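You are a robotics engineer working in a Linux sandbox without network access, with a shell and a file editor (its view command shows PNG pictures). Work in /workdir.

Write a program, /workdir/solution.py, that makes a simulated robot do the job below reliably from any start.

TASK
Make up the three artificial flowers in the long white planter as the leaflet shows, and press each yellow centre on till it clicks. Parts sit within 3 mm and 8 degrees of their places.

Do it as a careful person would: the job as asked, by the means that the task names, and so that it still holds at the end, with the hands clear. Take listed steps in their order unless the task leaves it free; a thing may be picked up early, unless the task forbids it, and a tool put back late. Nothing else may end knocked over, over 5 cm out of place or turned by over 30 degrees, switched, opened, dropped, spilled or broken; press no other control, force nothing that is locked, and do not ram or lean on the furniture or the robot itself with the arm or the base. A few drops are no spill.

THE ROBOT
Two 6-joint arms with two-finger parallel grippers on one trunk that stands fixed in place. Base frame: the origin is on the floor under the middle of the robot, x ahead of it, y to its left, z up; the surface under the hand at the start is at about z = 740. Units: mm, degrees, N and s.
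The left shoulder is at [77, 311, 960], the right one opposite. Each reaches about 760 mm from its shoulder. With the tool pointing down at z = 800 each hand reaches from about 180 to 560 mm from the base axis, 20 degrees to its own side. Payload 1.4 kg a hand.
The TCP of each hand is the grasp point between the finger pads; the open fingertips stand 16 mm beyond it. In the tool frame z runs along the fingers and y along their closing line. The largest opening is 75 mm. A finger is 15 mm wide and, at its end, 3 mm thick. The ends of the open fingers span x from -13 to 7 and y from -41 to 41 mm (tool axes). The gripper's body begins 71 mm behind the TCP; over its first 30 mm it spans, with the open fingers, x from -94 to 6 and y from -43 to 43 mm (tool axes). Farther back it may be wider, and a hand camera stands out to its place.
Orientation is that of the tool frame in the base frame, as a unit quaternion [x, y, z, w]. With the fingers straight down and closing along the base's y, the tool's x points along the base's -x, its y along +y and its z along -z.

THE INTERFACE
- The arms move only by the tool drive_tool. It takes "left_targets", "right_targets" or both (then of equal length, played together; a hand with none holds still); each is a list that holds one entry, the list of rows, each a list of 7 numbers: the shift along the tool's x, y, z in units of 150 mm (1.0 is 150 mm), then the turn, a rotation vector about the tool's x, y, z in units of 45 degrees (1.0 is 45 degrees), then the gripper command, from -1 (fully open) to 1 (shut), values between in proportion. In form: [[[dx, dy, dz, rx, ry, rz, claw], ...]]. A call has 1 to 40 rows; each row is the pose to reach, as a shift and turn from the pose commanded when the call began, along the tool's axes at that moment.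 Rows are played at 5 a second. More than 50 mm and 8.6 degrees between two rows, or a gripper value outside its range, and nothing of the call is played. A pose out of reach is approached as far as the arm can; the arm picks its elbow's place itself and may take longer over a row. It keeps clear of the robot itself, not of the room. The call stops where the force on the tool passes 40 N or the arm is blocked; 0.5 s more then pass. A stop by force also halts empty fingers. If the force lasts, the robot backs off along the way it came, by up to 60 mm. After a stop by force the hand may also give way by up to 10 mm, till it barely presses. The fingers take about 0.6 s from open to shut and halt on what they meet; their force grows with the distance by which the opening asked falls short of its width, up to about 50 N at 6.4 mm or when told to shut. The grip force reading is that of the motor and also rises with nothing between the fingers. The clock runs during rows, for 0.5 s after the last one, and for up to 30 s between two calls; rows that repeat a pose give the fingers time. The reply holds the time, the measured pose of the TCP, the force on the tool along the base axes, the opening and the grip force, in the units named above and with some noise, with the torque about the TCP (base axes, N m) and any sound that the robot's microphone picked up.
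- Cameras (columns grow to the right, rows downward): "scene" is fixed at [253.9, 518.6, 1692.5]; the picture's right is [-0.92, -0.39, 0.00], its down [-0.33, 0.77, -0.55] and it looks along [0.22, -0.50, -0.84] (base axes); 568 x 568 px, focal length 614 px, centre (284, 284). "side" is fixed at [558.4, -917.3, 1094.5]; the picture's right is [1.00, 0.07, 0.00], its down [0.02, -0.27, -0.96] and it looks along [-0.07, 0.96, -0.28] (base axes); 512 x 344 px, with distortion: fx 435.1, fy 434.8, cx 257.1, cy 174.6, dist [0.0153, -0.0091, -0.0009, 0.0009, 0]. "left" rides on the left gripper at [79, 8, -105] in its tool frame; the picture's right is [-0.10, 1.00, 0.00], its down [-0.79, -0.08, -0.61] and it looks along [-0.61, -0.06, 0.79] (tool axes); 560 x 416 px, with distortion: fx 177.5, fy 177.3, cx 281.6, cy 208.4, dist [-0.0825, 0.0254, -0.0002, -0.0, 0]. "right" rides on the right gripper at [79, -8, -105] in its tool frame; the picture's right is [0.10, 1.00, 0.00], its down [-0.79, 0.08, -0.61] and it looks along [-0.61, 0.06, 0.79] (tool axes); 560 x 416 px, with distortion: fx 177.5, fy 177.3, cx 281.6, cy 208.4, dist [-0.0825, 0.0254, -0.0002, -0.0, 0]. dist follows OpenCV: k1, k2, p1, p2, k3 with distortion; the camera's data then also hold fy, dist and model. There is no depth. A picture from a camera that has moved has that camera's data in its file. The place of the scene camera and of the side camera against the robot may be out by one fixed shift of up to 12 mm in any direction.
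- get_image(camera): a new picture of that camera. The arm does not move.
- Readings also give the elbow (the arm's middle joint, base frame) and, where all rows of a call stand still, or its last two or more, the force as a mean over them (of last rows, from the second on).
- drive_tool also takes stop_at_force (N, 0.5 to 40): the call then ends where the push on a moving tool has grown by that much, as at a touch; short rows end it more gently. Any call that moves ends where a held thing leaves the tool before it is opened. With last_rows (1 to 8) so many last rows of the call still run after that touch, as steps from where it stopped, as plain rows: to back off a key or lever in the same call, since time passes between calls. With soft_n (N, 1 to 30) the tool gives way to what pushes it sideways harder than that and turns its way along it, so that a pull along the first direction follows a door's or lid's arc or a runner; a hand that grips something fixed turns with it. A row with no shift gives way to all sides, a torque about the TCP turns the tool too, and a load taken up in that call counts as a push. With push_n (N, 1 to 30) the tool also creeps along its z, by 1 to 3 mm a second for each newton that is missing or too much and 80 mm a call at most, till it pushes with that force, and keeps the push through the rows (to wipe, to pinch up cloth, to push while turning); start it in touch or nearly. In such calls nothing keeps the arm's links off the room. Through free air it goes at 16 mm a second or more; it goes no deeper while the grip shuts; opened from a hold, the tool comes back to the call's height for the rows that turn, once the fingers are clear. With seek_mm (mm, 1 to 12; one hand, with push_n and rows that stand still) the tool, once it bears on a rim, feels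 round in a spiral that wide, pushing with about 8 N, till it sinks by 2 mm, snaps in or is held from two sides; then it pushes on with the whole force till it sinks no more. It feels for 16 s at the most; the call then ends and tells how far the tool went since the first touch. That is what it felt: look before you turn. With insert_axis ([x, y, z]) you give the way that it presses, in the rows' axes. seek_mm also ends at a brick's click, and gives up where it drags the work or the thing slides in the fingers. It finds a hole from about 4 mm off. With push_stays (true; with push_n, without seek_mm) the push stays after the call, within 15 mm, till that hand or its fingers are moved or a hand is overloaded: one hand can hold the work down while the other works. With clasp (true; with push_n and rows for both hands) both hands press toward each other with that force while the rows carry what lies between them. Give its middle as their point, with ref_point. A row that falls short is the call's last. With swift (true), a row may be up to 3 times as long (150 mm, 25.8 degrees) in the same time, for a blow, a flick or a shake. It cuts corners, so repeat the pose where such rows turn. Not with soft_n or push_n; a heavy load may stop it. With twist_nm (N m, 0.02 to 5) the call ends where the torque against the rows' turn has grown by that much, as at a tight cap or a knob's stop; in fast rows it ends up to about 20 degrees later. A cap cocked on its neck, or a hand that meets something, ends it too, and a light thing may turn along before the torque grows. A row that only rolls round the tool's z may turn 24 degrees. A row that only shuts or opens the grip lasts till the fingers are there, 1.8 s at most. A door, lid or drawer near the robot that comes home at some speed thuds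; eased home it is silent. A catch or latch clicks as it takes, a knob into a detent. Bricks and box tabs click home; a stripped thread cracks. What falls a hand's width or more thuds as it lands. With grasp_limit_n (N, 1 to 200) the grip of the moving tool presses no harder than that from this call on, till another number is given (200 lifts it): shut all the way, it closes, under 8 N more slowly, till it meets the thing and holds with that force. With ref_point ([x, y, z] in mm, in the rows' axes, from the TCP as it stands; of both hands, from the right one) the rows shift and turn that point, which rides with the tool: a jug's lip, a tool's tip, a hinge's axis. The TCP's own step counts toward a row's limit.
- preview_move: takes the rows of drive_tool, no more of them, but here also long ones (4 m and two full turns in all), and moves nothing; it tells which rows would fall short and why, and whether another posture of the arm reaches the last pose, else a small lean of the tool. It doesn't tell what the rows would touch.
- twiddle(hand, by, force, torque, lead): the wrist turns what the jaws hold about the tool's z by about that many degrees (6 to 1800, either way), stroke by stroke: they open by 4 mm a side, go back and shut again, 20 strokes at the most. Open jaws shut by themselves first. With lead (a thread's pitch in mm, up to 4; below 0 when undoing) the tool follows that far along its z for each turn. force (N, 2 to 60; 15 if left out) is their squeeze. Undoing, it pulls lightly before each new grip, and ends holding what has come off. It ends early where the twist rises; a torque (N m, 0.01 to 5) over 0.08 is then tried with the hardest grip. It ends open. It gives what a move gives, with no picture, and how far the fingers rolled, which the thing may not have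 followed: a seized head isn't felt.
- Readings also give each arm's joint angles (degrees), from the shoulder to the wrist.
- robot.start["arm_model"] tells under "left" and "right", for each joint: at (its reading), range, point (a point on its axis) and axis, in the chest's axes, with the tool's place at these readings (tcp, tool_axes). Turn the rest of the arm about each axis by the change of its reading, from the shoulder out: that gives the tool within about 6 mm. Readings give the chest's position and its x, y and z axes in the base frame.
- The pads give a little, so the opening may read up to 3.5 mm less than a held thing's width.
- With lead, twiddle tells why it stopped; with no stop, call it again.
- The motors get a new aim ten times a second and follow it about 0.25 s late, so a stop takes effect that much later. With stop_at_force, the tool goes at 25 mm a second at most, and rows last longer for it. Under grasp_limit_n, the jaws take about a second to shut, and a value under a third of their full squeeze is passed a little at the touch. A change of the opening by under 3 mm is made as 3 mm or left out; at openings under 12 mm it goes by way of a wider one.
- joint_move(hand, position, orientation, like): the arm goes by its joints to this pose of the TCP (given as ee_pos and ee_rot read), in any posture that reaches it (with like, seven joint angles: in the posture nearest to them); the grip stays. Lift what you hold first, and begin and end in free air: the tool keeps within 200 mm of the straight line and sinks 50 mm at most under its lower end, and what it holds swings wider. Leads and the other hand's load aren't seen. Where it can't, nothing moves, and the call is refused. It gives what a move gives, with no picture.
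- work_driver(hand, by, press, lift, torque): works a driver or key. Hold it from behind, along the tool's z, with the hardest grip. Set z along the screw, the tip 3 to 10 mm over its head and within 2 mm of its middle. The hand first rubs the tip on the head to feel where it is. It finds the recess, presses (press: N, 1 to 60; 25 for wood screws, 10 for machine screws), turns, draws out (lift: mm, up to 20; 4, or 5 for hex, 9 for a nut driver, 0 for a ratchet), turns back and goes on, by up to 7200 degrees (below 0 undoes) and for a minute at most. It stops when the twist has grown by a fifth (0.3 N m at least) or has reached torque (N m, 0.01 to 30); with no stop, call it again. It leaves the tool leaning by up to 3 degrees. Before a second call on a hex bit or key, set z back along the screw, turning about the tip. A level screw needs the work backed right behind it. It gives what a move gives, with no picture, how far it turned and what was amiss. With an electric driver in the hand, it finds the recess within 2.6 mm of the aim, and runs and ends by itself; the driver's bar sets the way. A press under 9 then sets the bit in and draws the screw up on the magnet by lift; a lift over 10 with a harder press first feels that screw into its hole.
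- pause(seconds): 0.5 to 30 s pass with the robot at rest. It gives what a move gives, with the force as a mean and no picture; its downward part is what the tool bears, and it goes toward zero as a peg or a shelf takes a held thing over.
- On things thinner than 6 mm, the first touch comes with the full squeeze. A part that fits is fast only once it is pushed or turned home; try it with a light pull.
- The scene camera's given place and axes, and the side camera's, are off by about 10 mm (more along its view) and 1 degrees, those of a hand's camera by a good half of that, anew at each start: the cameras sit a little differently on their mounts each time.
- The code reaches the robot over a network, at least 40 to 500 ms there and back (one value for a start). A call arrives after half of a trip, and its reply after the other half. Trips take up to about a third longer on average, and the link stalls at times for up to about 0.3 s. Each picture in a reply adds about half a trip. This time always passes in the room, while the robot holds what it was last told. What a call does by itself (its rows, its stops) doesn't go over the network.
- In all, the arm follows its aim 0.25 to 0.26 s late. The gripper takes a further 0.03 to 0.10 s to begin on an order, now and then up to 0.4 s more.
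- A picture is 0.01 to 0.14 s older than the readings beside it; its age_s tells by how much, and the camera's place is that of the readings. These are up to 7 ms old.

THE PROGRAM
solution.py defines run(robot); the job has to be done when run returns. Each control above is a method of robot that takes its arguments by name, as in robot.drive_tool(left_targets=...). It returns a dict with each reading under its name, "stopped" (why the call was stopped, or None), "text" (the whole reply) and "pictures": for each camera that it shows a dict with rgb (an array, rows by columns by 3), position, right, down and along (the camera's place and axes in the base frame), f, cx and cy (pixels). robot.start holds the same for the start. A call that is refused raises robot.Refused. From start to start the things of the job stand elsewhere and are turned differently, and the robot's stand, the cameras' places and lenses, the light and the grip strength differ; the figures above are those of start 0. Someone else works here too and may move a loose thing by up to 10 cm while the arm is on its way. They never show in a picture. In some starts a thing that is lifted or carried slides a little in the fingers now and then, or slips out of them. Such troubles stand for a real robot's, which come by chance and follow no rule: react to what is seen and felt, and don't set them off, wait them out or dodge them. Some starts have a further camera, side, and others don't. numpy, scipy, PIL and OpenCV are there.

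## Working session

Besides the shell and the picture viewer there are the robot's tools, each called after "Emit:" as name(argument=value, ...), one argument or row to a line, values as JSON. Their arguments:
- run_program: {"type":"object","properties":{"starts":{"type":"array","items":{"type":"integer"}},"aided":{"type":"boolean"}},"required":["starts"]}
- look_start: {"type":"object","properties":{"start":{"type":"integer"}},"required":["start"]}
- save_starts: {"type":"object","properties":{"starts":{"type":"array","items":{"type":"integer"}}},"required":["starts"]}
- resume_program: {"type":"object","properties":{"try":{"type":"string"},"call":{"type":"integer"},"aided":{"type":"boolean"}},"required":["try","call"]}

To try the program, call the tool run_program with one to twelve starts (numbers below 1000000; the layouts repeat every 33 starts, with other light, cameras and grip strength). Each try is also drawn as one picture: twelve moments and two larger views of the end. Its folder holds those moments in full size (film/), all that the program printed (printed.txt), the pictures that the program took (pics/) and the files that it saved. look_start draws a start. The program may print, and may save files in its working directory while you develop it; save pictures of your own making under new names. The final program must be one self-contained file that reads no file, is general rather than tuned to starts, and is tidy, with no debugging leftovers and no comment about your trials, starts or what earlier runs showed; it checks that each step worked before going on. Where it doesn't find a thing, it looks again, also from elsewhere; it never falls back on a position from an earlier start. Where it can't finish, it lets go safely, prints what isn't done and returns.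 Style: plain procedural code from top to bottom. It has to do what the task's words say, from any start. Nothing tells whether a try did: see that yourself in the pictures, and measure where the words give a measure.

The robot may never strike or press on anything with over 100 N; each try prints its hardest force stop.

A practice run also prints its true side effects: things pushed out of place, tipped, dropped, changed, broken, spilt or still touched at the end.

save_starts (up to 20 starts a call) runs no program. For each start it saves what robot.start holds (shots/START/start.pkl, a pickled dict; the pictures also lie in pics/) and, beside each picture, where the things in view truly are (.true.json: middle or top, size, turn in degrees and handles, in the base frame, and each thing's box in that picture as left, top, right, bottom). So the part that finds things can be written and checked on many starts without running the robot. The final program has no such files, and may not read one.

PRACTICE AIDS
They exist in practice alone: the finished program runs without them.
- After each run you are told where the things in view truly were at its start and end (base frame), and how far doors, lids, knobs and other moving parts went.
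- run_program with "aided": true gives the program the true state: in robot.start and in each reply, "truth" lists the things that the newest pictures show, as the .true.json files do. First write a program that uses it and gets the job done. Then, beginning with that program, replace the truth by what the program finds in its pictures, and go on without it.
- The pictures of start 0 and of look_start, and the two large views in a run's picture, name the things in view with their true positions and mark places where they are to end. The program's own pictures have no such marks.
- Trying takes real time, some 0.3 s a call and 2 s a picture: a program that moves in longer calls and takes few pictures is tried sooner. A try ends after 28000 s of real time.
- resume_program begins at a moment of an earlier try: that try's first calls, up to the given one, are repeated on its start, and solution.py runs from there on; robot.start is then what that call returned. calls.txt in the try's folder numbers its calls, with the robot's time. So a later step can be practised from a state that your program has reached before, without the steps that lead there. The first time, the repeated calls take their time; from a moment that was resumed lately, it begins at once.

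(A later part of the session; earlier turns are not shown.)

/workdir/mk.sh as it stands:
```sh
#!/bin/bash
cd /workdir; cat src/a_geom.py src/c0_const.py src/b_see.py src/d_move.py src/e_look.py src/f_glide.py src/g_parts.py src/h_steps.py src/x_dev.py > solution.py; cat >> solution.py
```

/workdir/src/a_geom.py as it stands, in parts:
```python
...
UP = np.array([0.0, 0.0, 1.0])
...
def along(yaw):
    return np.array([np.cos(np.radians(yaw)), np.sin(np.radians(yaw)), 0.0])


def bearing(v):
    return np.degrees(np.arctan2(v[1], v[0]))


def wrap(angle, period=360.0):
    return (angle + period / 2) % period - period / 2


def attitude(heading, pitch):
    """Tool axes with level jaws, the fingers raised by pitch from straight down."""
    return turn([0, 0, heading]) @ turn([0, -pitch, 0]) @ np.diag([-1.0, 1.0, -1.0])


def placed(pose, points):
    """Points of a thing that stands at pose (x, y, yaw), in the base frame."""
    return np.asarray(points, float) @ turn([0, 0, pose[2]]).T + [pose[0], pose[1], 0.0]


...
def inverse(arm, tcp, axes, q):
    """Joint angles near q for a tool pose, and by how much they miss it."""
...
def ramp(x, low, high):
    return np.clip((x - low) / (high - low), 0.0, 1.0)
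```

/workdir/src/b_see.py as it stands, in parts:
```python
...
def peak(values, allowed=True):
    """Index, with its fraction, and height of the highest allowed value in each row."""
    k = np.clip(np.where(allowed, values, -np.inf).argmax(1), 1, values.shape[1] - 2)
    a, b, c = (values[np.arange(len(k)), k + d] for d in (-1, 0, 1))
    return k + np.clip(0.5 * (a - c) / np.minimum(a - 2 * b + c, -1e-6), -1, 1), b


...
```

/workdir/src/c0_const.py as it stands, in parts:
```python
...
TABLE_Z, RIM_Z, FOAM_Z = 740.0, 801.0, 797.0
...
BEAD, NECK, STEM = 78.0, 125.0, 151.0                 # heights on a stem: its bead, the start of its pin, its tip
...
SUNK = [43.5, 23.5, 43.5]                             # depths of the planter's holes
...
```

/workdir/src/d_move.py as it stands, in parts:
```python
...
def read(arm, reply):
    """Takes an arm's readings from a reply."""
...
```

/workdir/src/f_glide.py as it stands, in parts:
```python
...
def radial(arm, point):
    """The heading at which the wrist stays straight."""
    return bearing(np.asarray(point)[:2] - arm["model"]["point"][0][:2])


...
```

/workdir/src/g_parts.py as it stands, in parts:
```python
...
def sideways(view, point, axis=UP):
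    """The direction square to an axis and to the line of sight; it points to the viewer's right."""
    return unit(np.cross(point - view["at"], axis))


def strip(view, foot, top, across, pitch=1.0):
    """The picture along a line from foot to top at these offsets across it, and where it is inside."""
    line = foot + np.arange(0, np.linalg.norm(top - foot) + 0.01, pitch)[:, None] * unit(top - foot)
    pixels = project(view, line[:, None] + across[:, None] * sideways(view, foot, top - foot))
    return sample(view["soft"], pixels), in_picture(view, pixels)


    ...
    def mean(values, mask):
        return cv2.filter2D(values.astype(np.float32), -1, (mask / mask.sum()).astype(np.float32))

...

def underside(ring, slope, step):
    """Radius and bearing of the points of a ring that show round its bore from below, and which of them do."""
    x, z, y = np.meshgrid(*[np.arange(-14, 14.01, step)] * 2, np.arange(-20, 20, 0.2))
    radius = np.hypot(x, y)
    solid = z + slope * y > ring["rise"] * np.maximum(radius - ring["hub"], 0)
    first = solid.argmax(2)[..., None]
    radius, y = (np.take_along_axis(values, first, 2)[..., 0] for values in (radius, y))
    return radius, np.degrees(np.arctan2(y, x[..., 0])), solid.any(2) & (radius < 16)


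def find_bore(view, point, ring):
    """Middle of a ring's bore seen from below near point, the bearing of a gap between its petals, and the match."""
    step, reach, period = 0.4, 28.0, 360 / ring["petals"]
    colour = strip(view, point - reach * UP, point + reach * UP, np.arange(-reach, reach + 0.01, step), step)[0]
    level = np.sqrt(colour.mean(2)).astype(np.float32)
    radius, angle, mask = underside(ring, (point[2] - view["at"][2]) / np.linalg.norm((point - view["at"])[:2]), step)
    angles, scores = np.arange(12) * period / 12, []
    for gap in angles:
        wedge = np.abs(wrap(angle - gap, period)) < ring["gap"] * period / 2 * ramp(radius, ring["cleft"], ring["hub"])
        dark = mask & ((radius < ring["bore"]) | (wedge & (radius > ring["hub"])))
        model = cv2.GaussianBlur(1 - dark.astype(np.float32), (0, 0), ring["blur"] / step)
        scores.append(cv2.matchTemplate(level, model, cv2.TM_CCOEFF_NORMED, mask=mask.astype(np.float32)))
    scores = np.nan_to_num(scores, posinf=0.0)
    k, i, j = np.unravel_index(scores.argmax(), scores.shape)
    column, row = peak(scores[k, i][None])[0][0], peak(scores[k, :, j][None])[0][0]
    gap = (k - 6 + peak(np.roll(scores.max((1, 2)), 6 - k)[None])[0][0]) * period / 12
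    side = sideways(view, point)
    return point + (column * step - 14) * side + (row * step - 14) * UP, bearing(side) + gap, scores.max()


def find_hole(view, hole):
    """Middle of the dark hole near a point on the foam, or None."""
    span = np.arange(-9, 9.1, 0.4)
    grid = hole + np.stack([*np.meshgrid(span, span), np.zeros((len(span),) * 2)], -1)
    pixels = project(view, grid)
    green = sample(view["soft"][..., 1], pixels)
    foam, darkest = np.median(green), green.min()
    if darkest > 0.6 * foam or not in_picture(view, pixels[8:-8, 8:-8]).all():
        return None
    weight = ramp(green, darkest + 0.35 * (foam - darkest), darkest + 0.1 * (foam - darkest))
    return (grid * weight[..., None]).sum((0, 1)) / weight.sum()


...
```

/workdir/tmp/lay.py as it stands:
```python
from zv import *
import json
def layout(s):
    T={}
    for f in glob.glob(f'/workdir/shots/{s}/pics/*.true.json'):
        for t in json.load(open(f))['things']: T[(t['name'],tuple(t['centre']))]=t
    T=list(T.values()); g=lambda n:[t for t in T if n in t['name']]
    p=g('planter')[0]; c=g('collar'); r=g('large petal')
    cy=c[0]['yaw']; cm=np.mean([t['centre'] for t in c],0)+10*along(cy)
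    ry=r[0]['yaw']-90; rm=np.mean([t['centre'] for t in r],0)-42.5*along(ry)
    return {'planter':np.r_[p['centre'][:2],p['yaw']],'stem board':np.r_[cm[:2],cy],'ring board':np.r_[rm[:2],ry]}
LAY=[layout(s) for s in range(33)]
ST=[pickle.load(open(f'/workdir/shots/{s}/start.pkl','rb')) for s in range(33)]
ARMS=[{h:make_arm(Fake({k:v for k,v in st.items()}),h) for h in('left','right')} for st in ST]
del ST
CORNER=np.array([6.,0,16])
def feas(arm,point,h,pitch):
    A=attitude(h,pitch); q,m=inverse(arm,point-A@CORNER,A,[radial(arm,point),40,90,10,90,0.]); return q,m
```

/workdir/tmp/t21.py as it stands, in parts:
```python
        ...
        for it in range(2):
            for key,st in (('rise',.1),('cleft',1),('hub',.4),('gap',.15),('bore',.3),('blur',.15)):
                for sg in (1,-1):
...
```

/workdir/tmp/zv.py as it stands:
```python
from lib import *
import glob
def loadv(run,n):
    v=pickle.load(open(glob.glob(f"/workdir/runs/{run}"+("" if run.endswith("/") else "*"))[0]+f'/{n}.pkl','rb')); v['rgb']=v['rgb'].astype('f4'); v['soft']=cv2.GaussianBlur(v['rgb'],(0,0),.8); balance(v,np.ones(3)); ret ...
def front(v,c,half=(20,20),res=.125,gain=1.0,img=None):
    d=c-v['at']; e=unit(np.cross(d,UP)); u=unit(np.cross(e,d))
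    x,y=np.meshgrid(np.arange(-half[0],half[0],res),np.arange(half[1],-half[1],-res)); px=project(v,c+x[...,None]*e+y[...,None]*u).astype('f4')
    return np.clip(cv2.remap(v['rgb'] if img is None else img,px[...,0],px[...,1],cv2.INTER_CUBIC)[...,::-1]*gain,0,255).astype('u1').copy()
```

View /workdir/tmp/v.png

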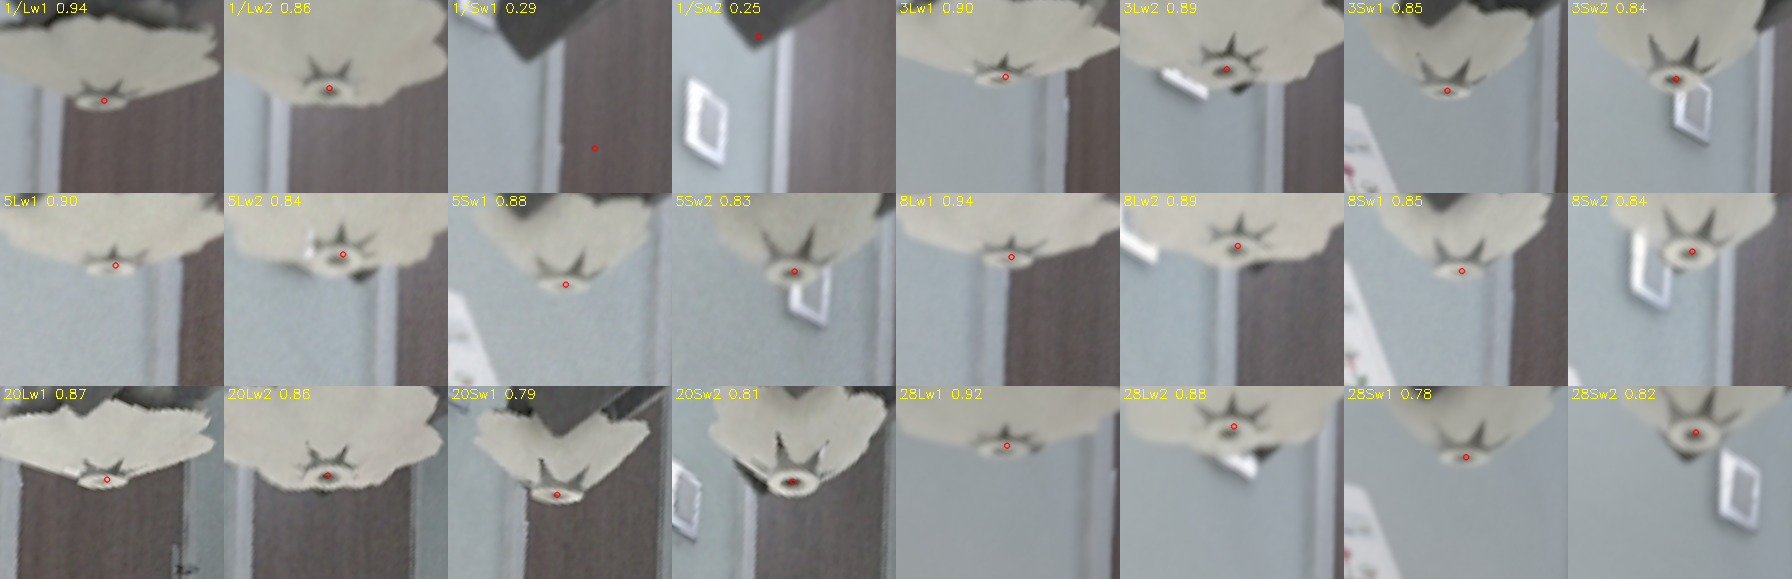

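```bash
cd /workdir && python - <<'E'
s=open('src/g_parts.py').read()
a=s.index('def underside('); b=s.index('def find_hole(')
new='''def underside(ring, slope, step):
    """Radius and bearing of the points of a ring that show round its bore from below, and which of them do."""
    x, z, y = np.meshgrid(*[np.arange(-14, 14.01, step)] * 2, np.arange(-20, 20, 0.2))
    radius = np.hypot(x, y)
    solid = z + slope * y > (radius > HUB) * (ring["lip"] + ring["rise"] * (radius - HUB))
    first = solid.argmax(2)[..., None]
    radius, y, z = (np.take_along_axis(values, first, 2)[..., 0] for values in (radius, y, z))
    return radius, np.degrees(np.arctan2(y, x[..., 0])), z + slope * y, solid.any(2) & (radius < 15)


def find_bore(view, point, ring):
    """Middle of a ring's bore seen from below near point, the bearing of one of its petals, and the match."""
    step, reach, period = 0.4, 30.0, 360 / ring["petals"]
    span, side = np.arange(-reach, reach + 0.01, step), sideways(view, point)
    level = np.sqrt(strip(view, point - reach * UP, point + reach * UP, span, step)[0].mean(2)).astype(np.float32)
    slope = (point[2] - view["at"][2]) / np.linalg.norm((point - view["at"])[:2])
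    radius, angle, height, mask = underside(ring, slope, step)
    scores = []
    for petal in np.arange(12) * period / 12:
        cleft = period / 2 - np.abs(wrap(angle - petal, period)) < ring["gap"] * period * ramp(radius, ring["cleft"], HUB)
        dark = mask & np.where(height < 0.15, radius < ring["bore"], cleft | (height < ring["lip"]))
        model = cv2.GaussianBlur(1 - dark.astype(np.float32), (0, 0), ring["blur"] / step)
        scores.append(cv2.matchTemplate(level, model, cv2.TM_CCOEFF_NORMED, mask=mask.astype(np.float32)))
    scores = np.nan_to_num(scores, posinf=0.0)
    k, i, j = np.unravel_index(scores.argmax(), scores.shape)
    petal = (k - 6 + peak(np.roll(scores.max((1, 2)), 6 - k)[None])[0][0]) * period / 12
    i, j, index = i + len(mask) // 2, j + len(mask) // 2, np.arange(len(span))
    dark = -cv2.GaussianBlur(level, (0, 0), sigmaX=0.8 / step, sigmaY=0.3 / step)
    row = peak(dark[None, :, j], np.abs(index - i) < 4)[0][0]
    column = peak(dark[None, round(row)], np.abs(index - j) < 5)[0][0]
    return point + (column * step - reach) * side + (row * step - reach) * UP, bearing(side) + petal, scores.max()


'''
s=s[:a]+new+s[b:]
open('src/g_parts.py','w').write(s)
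s=open('src/c0_const.py').read()
s=s.replace('SUNK =','HUB = 6.0                                             # radius of the hubs of collars and rings\nSUNK =')
open('src/c0_const.py','w').write(s)
s=open('tmp/t21.py').read()
s=s.replace("hub=6,","lip=.8,").replace("gap=.8","gap=.4").replace("('hub',.4)","('lip',.3)").replace("('gap',.15)","('gap',.08)")
open('tmp/t21.py','w').write(s)
E
cd tmp; time python t21.py | grep -v w1
```

```text
L 0.8943823 {'petals': 7, 'lip': 1.4000000000000001, 'rise': 0.7, 'cleft': 10.5, 'bore': 2.6, 'gap': 0.24, 'blur': 1.0}
S 0.82478255 {'petals': 6, 'lip': 0.5, 'rise': 1.0, 'cleft': 11.5, 'bore': 2.0000000000000004, 'gap': 0.24, 'blur': 1.0}
1/ L w2 0.88 side -1.8 z -4.1 gap-yaw 3.9
1/ S w2 0.29 side -8.1 z 13.3 gap-yaw 3.0
3 L w2 0.91 side -2.1 z 1.2 gap-yaw 2.7
3 S w2 0.84 side -1.6 z -1.1 gap-yaw 1.3
5 L w2 0.86 side 0.3 z 2.3 gap-yaw -0.7
5 S w2 0.84 side 2.1 z -1.1 gap-yaw -0.8
8 L w2 0.92 side 0.8 z 4.6 gap-yaw 0.4
8 S w2 0.82 side 2.4 z 3.8 gap-yaw -1.8
20 L w2 0.90 side -2.3 z -3.8 gap-yaw 2.8
20 S w2 0.83 side 1.9 z -5.2 gap-yaw 1.7
28 L w2 0.89 side -0.8 z 7.2 gap-yaw 0.7
28 S w2 0.80 side 3.4 z 6.6 gap-yaw 0.1
real	0m31.216s
user	0m28.212s
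sys	0m3.190s
```

View /workdir/tmp/v.png

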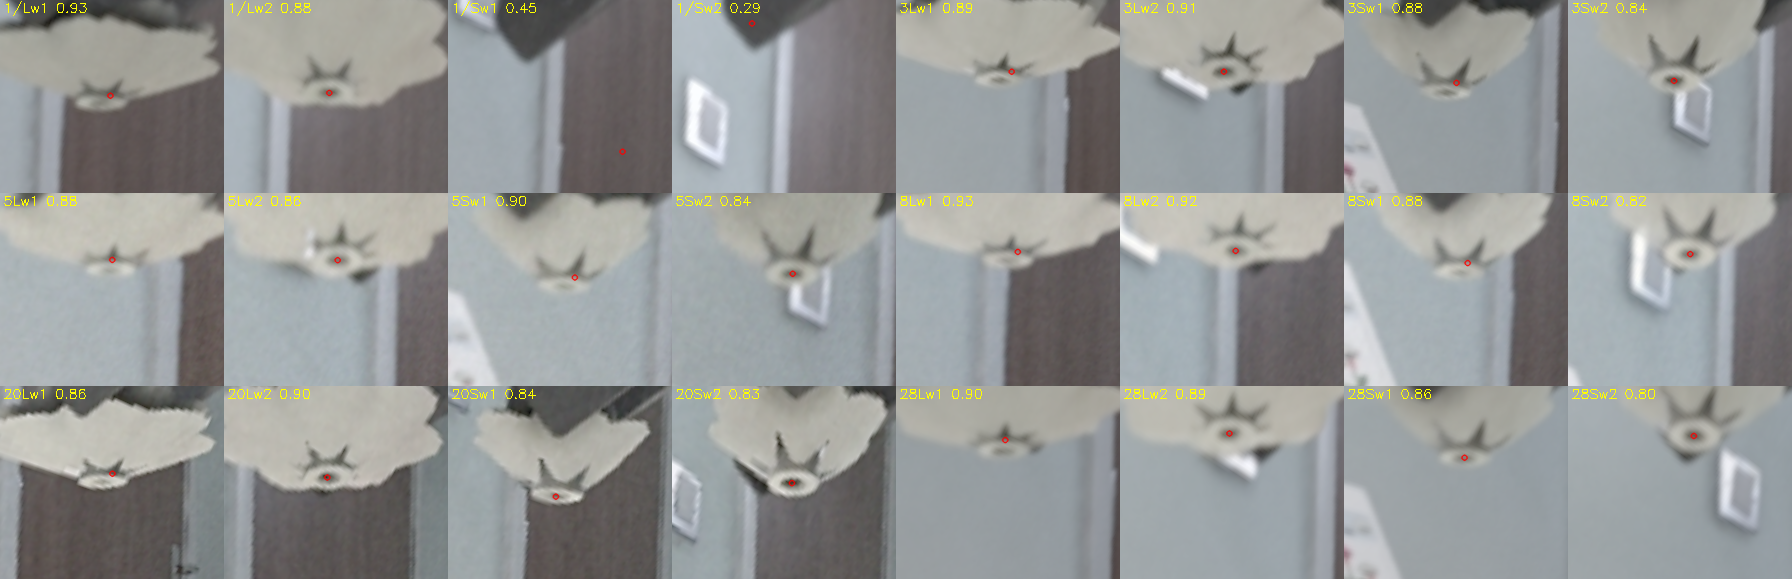

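```bash
cd /workdir/tmp && cat > t22.py <<'E'
from lay import *
np.set_printoptions(precision=0)
def cam(arm,eye,h,pitch):
    A=attitude(h,pitch); tcp=eye-A@arm['eye']; return inverse(arm,tcp,A,[radial(arm,eye),20,90,30,90,0.])
def rep(name,res):
    Q=np.array([r[0] for r in res]); M=np.array([r[1] for r in res]); print(f'{name:26s} miss>0.5: {(M>.5).sum():2d} max {M.max():5.1f}  lo',Q.min(0),'hi',Q.max(0))
for k in range(3):
    top=FOAM_Z-SUNK[k]+STEM+3
    P=[(A,l['planter'][2],placed(l['planter'],[70*(1-k),0,top]),l) for A,l in zip(ARMS,LAY)]
    for hh in (115,125):
        rep(f'R ring{k} hover +{hh}',[feas(A['right'],p+[0,0,35],y+hh,45) for A,y,p,l in P])
    rep(f'R ring{k} look',[feas(A['right'],p+[0,0,60]-60*along(y+125),y+125,45) for A,y,p,l in P])
    res=[];res2=[];vd=[]
    for A,y,p,l in P:
        d=y+(62 if k==1 else 40); e=p-170*along(d); d=max(d,radial(A['left'],e+[0,65,0])-78+30); vd.append(d-y)
        e=p-170*along(d)-[0,0,70]; res.append(cam(A['left'],e,d-30,90)); res2.append(cam(A['left'],e+[0,0,130]-20*along(d),d-10,45))
    rep(f'L watch{k} {min(vd):.0f}..{max(vd):.0f}',res); rep(f'L watch{k} look',res2)
    rep(f'R watch{k}',[cam(A['right'],np.r_[(p-190*along(y+142))[:2],958],y+115,60) for A,y,p,l in P])
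    rep(f'R watch{k} look',[cam(A['right'],np.r_[(p-230*along(y+142))[:2],990],y+125,40) for A,y,p,l in P])
    for pitch,off in ((55,0),(55,-10),(55,-20),(60,0),(60,-10)) if k!=1 else ((55,0),(55,10),(60,0),(60,10)):
        rep(f'L collar{k} {pitch} {off}',[feas(A['left'],p+[0,0,30],y+(35 if k==1 else 90)+off,pitch) for A,y,p,l in P])
    rep(f'L collar{k} low',[feas(A['left'],p-[0,0,75],y+(35 if k==1 else 90),55) for A,y,p,l in P])
    rep(f'L centre{k}',[feas(A['left'],p+[0,0,35],radial(A['left'],p),55) for A,y,p,l in P])
    for off in (0,-20): rep(f'L pickcollar{k} {off}',[feas(A['left'],placed(l['stem board'],[-10,70*(k-1),768]),l['stem board'][2]+off,55) for A,y,p,l in P])
    for off in (-30,30): rep(f'R pickring{k} {off}',[feas(A['right'],placed(l['ring board'],[42.5,70*(k-1),753]),off,45) for A,y,p,l in P])
E
python t22.py
```

```text
R ring0 hover +115         miss>0.5:  0 max   0.0  lo [ 15.  16.  80.  19.  77. -14.] hi [ 26.  30. 101.  26. 105.  15.]
R ring0 hover +125         miss>0.5:  0 max   0.0  lo [ 13.  17.  77.  20.  69. -23.] hi [24. 32. 99. 31. 96.  6.]
R ring0 look               miss>0.5:  0 max   0.0  lo [  9.   4.  88.  22.  66. -26.] hi [ 26.  20. 108.  33.  97.   8.]
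L watch0 40..40            miss>0.5:  0 max   0.0  lo [ 24.  38. 105. -69.  14.  -0.] hi [ 38.  46. 121. -61.  57.   0.]
L watch0 look              miss>0.5:  0 max   0.0  lo [ 34.  33.  55.  27.  59. -36.] hi [44. 47. 77. 42. 84. -6.]
R watch0                   miss>0.5:  0 max   0.0  lo [  2.   3.  97.  -5.  63. -17.] hi [ 18.  23. 122.   5. 101.   7.]
R watch0 look              miss>0.5:  0 max   0.0  lo [  1.   6.  78.  25.  64. -35.] hi [ 16.  29. 110.  42.  91.   1.]
L collar0 55 0             miss>0.5: 15 max  32.2  lo [ 46.  43.   2.  19. 111.  15.] hi [ 53.  76.  66.  61. 134.  42.]
L collar0 55 -10           miss>0.5:  7 max  12.5  lo [ 43.  41.   3.  15. 101.   8.] hi [ 51.  76.  70.  56. 128.  32.]
L collar0 55 -20           miss>0.5:  0 max   0.0  lo [41. 40. 26. 13. 91.  1.] hi [ 49.  64.  72.  40. 119.  23.]
L collar0 60 0             miss>0.5:  9 max  17.3  lo [ 46.  40.   2.   8. 112.  14.] hi [ 54.  78.  75.  57. 139.  41.]
L collar0 60 -10           miss>0.5:  0 max   0.0  lo [ 44.  38.  22.   4. 102.   7.] hi [ 52.  68.  79.  41. 131.  30.]
L collar0 low              miss>0.5:  7 max  11.8  lo [ 46.  50.   4.  -1. 111.  15.] hi [ 53.  87.  78.  51. 135.  44.]
L centre0                  miss>0.5:  0 max   0.0  lo [39. 38. 48. 13. 90. -0.] hi [44. 53. 74. 24. 90.  0.]
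L pickcollar0 0            miss>0.5:  0 max   0.0  lo [ -2.  32. 103. -41.  65. -19.] hi [ 18.  46. 135. -17. 121.  25.]
L pickcollar0 -20          miss>0.5:  0 max   0.0  lo [ -6.  34. 110. -36.  47. -41.] hi [ 12.  44. 128. -14. 101.   8.]
R pickring0 -30            miss>0.5:  0 max   0.0  lo [ -6.  42.  99. -13. 106.  17.] hi [ -4.  47. 109.  -8. 108.  19.]
R pickring0 30             miss>0.5:  0 max   0.0  lo [-18.  45.  89.   1.  58. -39.] hi [-16.  51. 100.   6.  60. -36.]
R ring1 hover +115         miss>0.5:  0 max   0.0  lo [24. 21. 67. 25. 83. -7.] hi [ 32.  35.  89.  36. 109.  20.]
R ring1 hover +125         miss>0.5:  0 max   0.0  lo [ 22.  21.  69.  26.  74. -16.] hi [ 30.  34.  89.  34. 101.  11.]
R ring1 look               miss>0.5:  0 max   0.0  lo [ 19.   8.  83.  28.  72. -19.] hi [ 32.  21. 100.  34. 102.  13.]
L watch1 62..62            miss>0.5:  0 max   0.0  lo [ 23.  26. 123. -72.  35.  -0.] hi [ 44.  33. 136. -66.  85.   0.]
L watch1 look              miss>0.5:  0 max   0.0  lo [ 32.  23.  68.  24.  72. -19.] hi [ 45.  36.  88.  31. 101.  11.]
R watch1                   miss>0.5:  0 max   0.0  lo [ 12.   8.  98.  -4.  71. -12.] hi [ 26.  22. 117.   2. 108.  11.]
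R watch1 look              miss>0.5:  0 max   0.0  lo [ 11.  11.  81.  26.  69. -27.] hi [ 25.  27. 103.  37.  96.   7.]
L collar1 55 0             miss>0.5:  0 max   0.0  lo [ 26.  30.  53.  14.  52. -34.] hi [35. 47. 82. 37. 81. -7.]
L collar1 55 10            miss>0.5:  0 max   0.0  lo [ 27.  28.  65.  12.  60. -24.] hi [38. 41. 86. 26. 91.  1.]
L collar1 60 0             miss>0.5:  0 max   0.0  lo [ 25.  28.  63.   4.  48. -31.] hi [35. 43. 90. 26. 80. -6.]
L collar1 60 10            miss>0.5:  0 max   0.0  lo [ 27.  26.  74.   1.  57. -22.] hi [37. 38. 94. 15. 91.  1.]
L collar1 low              miss>0.5:  0 max   0.0  lo [ 26.  38.  71.  -6.  52. -34.] hi [35. 51. 95. 16. 81. -7.]
L centre1                  miss>0.5:  0 max   0.0  lo [34. 27. 70. 11. 90. -0.] hi [39. 38. 86. 17. 90.  0.]
L pickcollar1 0            miss>0.5:  0 max   0.0  lo [-10.  35. 114. -38.  58. -26.] hi [  9.  41. 128. -24. 115.  19.]
L pickcollar1 -20          miss>0.5:  0 max   0.0  lo [-14.  36. 101. -38.  43. -50.] hi [  2.  46. 128.   1.  94.   3.]
R pickring1 -30            miss>0.5:  0 max   0.0  lo [  3.  41.  99. -11. 113.  24.] hi [  5.  46. 111.  -5. 114.  26.]
R pickring1 30             miss>0.5:  0 max   0.0  lo [-10.  41.  98.  -8.  63. -31.] hi [ -7.  47. 109.  -2.  65. -28.]
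R ring2 hover +115         miss>0.5:  0 max   0.0  lo [32. 30. 37. 25. 88. -2.] hi [ 38.  55.  81.  48. 112.  24.]
R ring2 hover +125         miss>0.5:  0 max   0.0  lo [ 30.  29.  46.  24.  80. -10.] hi [ 36.  50.  82.  40. 104.  15.]
R ring2 look               miss>0.5:  0 max   0.0  lo [ 29.  15.  69.  24.  79. -12.] hi [ 38.  34.  96.  35. 106.  16.]
L watch2 40..56            miss>0.5:  0 max   0.0  lo [  9.  30. 117. -79.  13.  -0.] hi [ 22.  40. 139. -67.  41.   0.]
L watch2 look              miss>0.5:  0 max   0.0  lo [ 20.  18.  79.  20.  60. -36.] hi [ 31.  31.  99.  34.  76. -15.]
R watch2                   miss>0.5:  0 max   0.0  lo [21. 12. 95. -3. 79. -7.] hi [ 33.  24. 111.   4. 114.  15.]
R watch2 look              miss>0.5:  0 max   0.0  lo [ 20.  16.  79.  28.  75. -19.] hi [ 31.  28.  97.  35. 100.  12.]
L collar2 55 0             miss>0.5:  0 max   0.0  lo [30. 25. 75.  9. 98.  6.] hi [ 42.  37.  94.  25. 129.  35.]
L collar2 55 -10           miss>0.5:  0 max   0.0  lo [27. 23. 83.  6. 88. -2.] hi [ 40.  33.  98.  16. 121.  25.]
L collar2 55 -20           miss>0.5:  0 max   0.0  lo [25. 21. 83.  3. 78. -9.] hi [ 37.  33. 101.  10. 111.  16.]
L collar2 60 0             miss>0.5:  0 max   0.0  lo [30. 23. 82. -2. 99.  5.] hi [ 43.  35. 100.  16. 133.  32.]
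L collar2 60 -10           miss>0.5:  0 max   0.0  lo [27. 21. 90. -4. 88. -1.] hi [ 41.  30. 105.   6. 124.  23.]
L collar2 low              miss>0.5:  0 max   0.0  lo [ 30.  35.  87. -12.  98.   6.] hi [ 42.  44. 105.   6. 129.  35.]
L centre2                  miss>0.5:  0 max   0.0  lo [28. 21. 84.  4. 90. -0.] hi [ 33.  32. 101.   9.  90.   0.]
L pickcollar2 0            miss>0.5:  0 max   0.0  lo [-17.  34. 100. -40.  53. -32.] hi [ -1.  47. 131. -12. 108.  13.]
L pickcollar2 -20          miss>0.5:  0 max   0.0  lo [-21.  35.  83. -38.  40. -58.] hi [ -8.  54. 129.  18.  86.  -3.]
R pickring2 -30            miss>0.5:  0 max   0.0  lo [ 12.  38.  94.  -9. 118.  32.] hi [ 14.  48. 115.   1. 119.  34.]
R pickring2 30             miss>0.5:  0 max   0.0  lo [ -1.  37.  99. -16.  68. -23.] hi [  2.  46. 118.  -7.  71. -21.]
```

```bash
cd /workdir && grep -h "ring board" runs/020_*/out.txt runs/019*/out.txt runs/018*/out.txt | cut -c1-60 | awk '{print $5}' | tr '\n' ' '; echo; grep -il "moved\|slip\|left the" runs/*/calls.txt runs/*/printed.txt | head; sed -n 1,200p runs/020_start1/calls.txt | tail -22 | cut -c1-200; grep -n "small" -A8 runs/020_start1/out.txt | head; tail -12 runs/020_start1/out.txt | cut -c1-200
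```

```text
0.53 0.65 0.59 0.64 0.55 0.64 0.48 0.59 0.60 0.64 0.46 0.55 0.61 0.74 0.86 0.92 1.00 0.98 0.61 0.45 0.66 0.66 0.64 0.50 0.64 0.62 0.64 0.49 0.66 0.51 0.56 0.44 0.61 0.61 0.60 0.48 0.58 0.49 0.57 0.52 0.61 0.43 
41 69.0 s get_image
42 71.2 s drive_tool
43 71.3 s get_image
44 73.3 s drive_tool
45 74.6 s drive_tool
46 76.4 s drive_tool
47 76.6 s get_image
48 81.8 s drive_tool
49 82.0 s get_image
50 85.1 s drive_tool
51 85.2 s get_image
52 88.0 s drive_tool
53 88.2 s get_image
54 88.4 s get_image
55 90.8 s drive_tool
56 91.0 s get_image
57 93.0 s drive_tool
58 93.1 s get_image
59 96.3 s drive_tool
60 101.6 s drive_tool
61 103.0 s drive_tool
62 105.5 s drive_tool
right ring board True 0.53 [ 536.  -317.7   -4. ] [ 0.   0.3  0.3  0.3 -0.2  0.2]
at [1.7 0.6 2. ]
  before [([589.0, -253.0, 756.0], 87.0, 0)]
  lifted 50.2 [([586.0, -249.0, 781.0], 103.0, 0)] [-1.2  1.  25.1]
right planter True 1.00 [549.8 -58.1 -90. ] [ 0.   0.2 -0.  -0.2  0.2 -0.3]
[([546.0, -137.0, 914.0], 120.0, 2)] [ 550.6 -129.1  919.2]
right ring board True 0.65 [ 534.5 -317.5   -2.2] [-0.   0.3  0.3  0.2 -0.4  0.6]
at [-0.6 -1.1  0.1]
  before [([496.0, -387.0, 757.0], 87.0, 0)]
  lifted 40.8 [([498.0, -389.0, 785.0], 88.0, 0)] [ 2.5 -0.6 27.7]
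right planter True 1.00 [546.4 -55.7 -91.3] [-0.1 -0.   0.   0.1  0.1 -0.2]
[([533.0, 11.0, 805.0], 46.0, 0)] [547.7  11.8 927.7]
```

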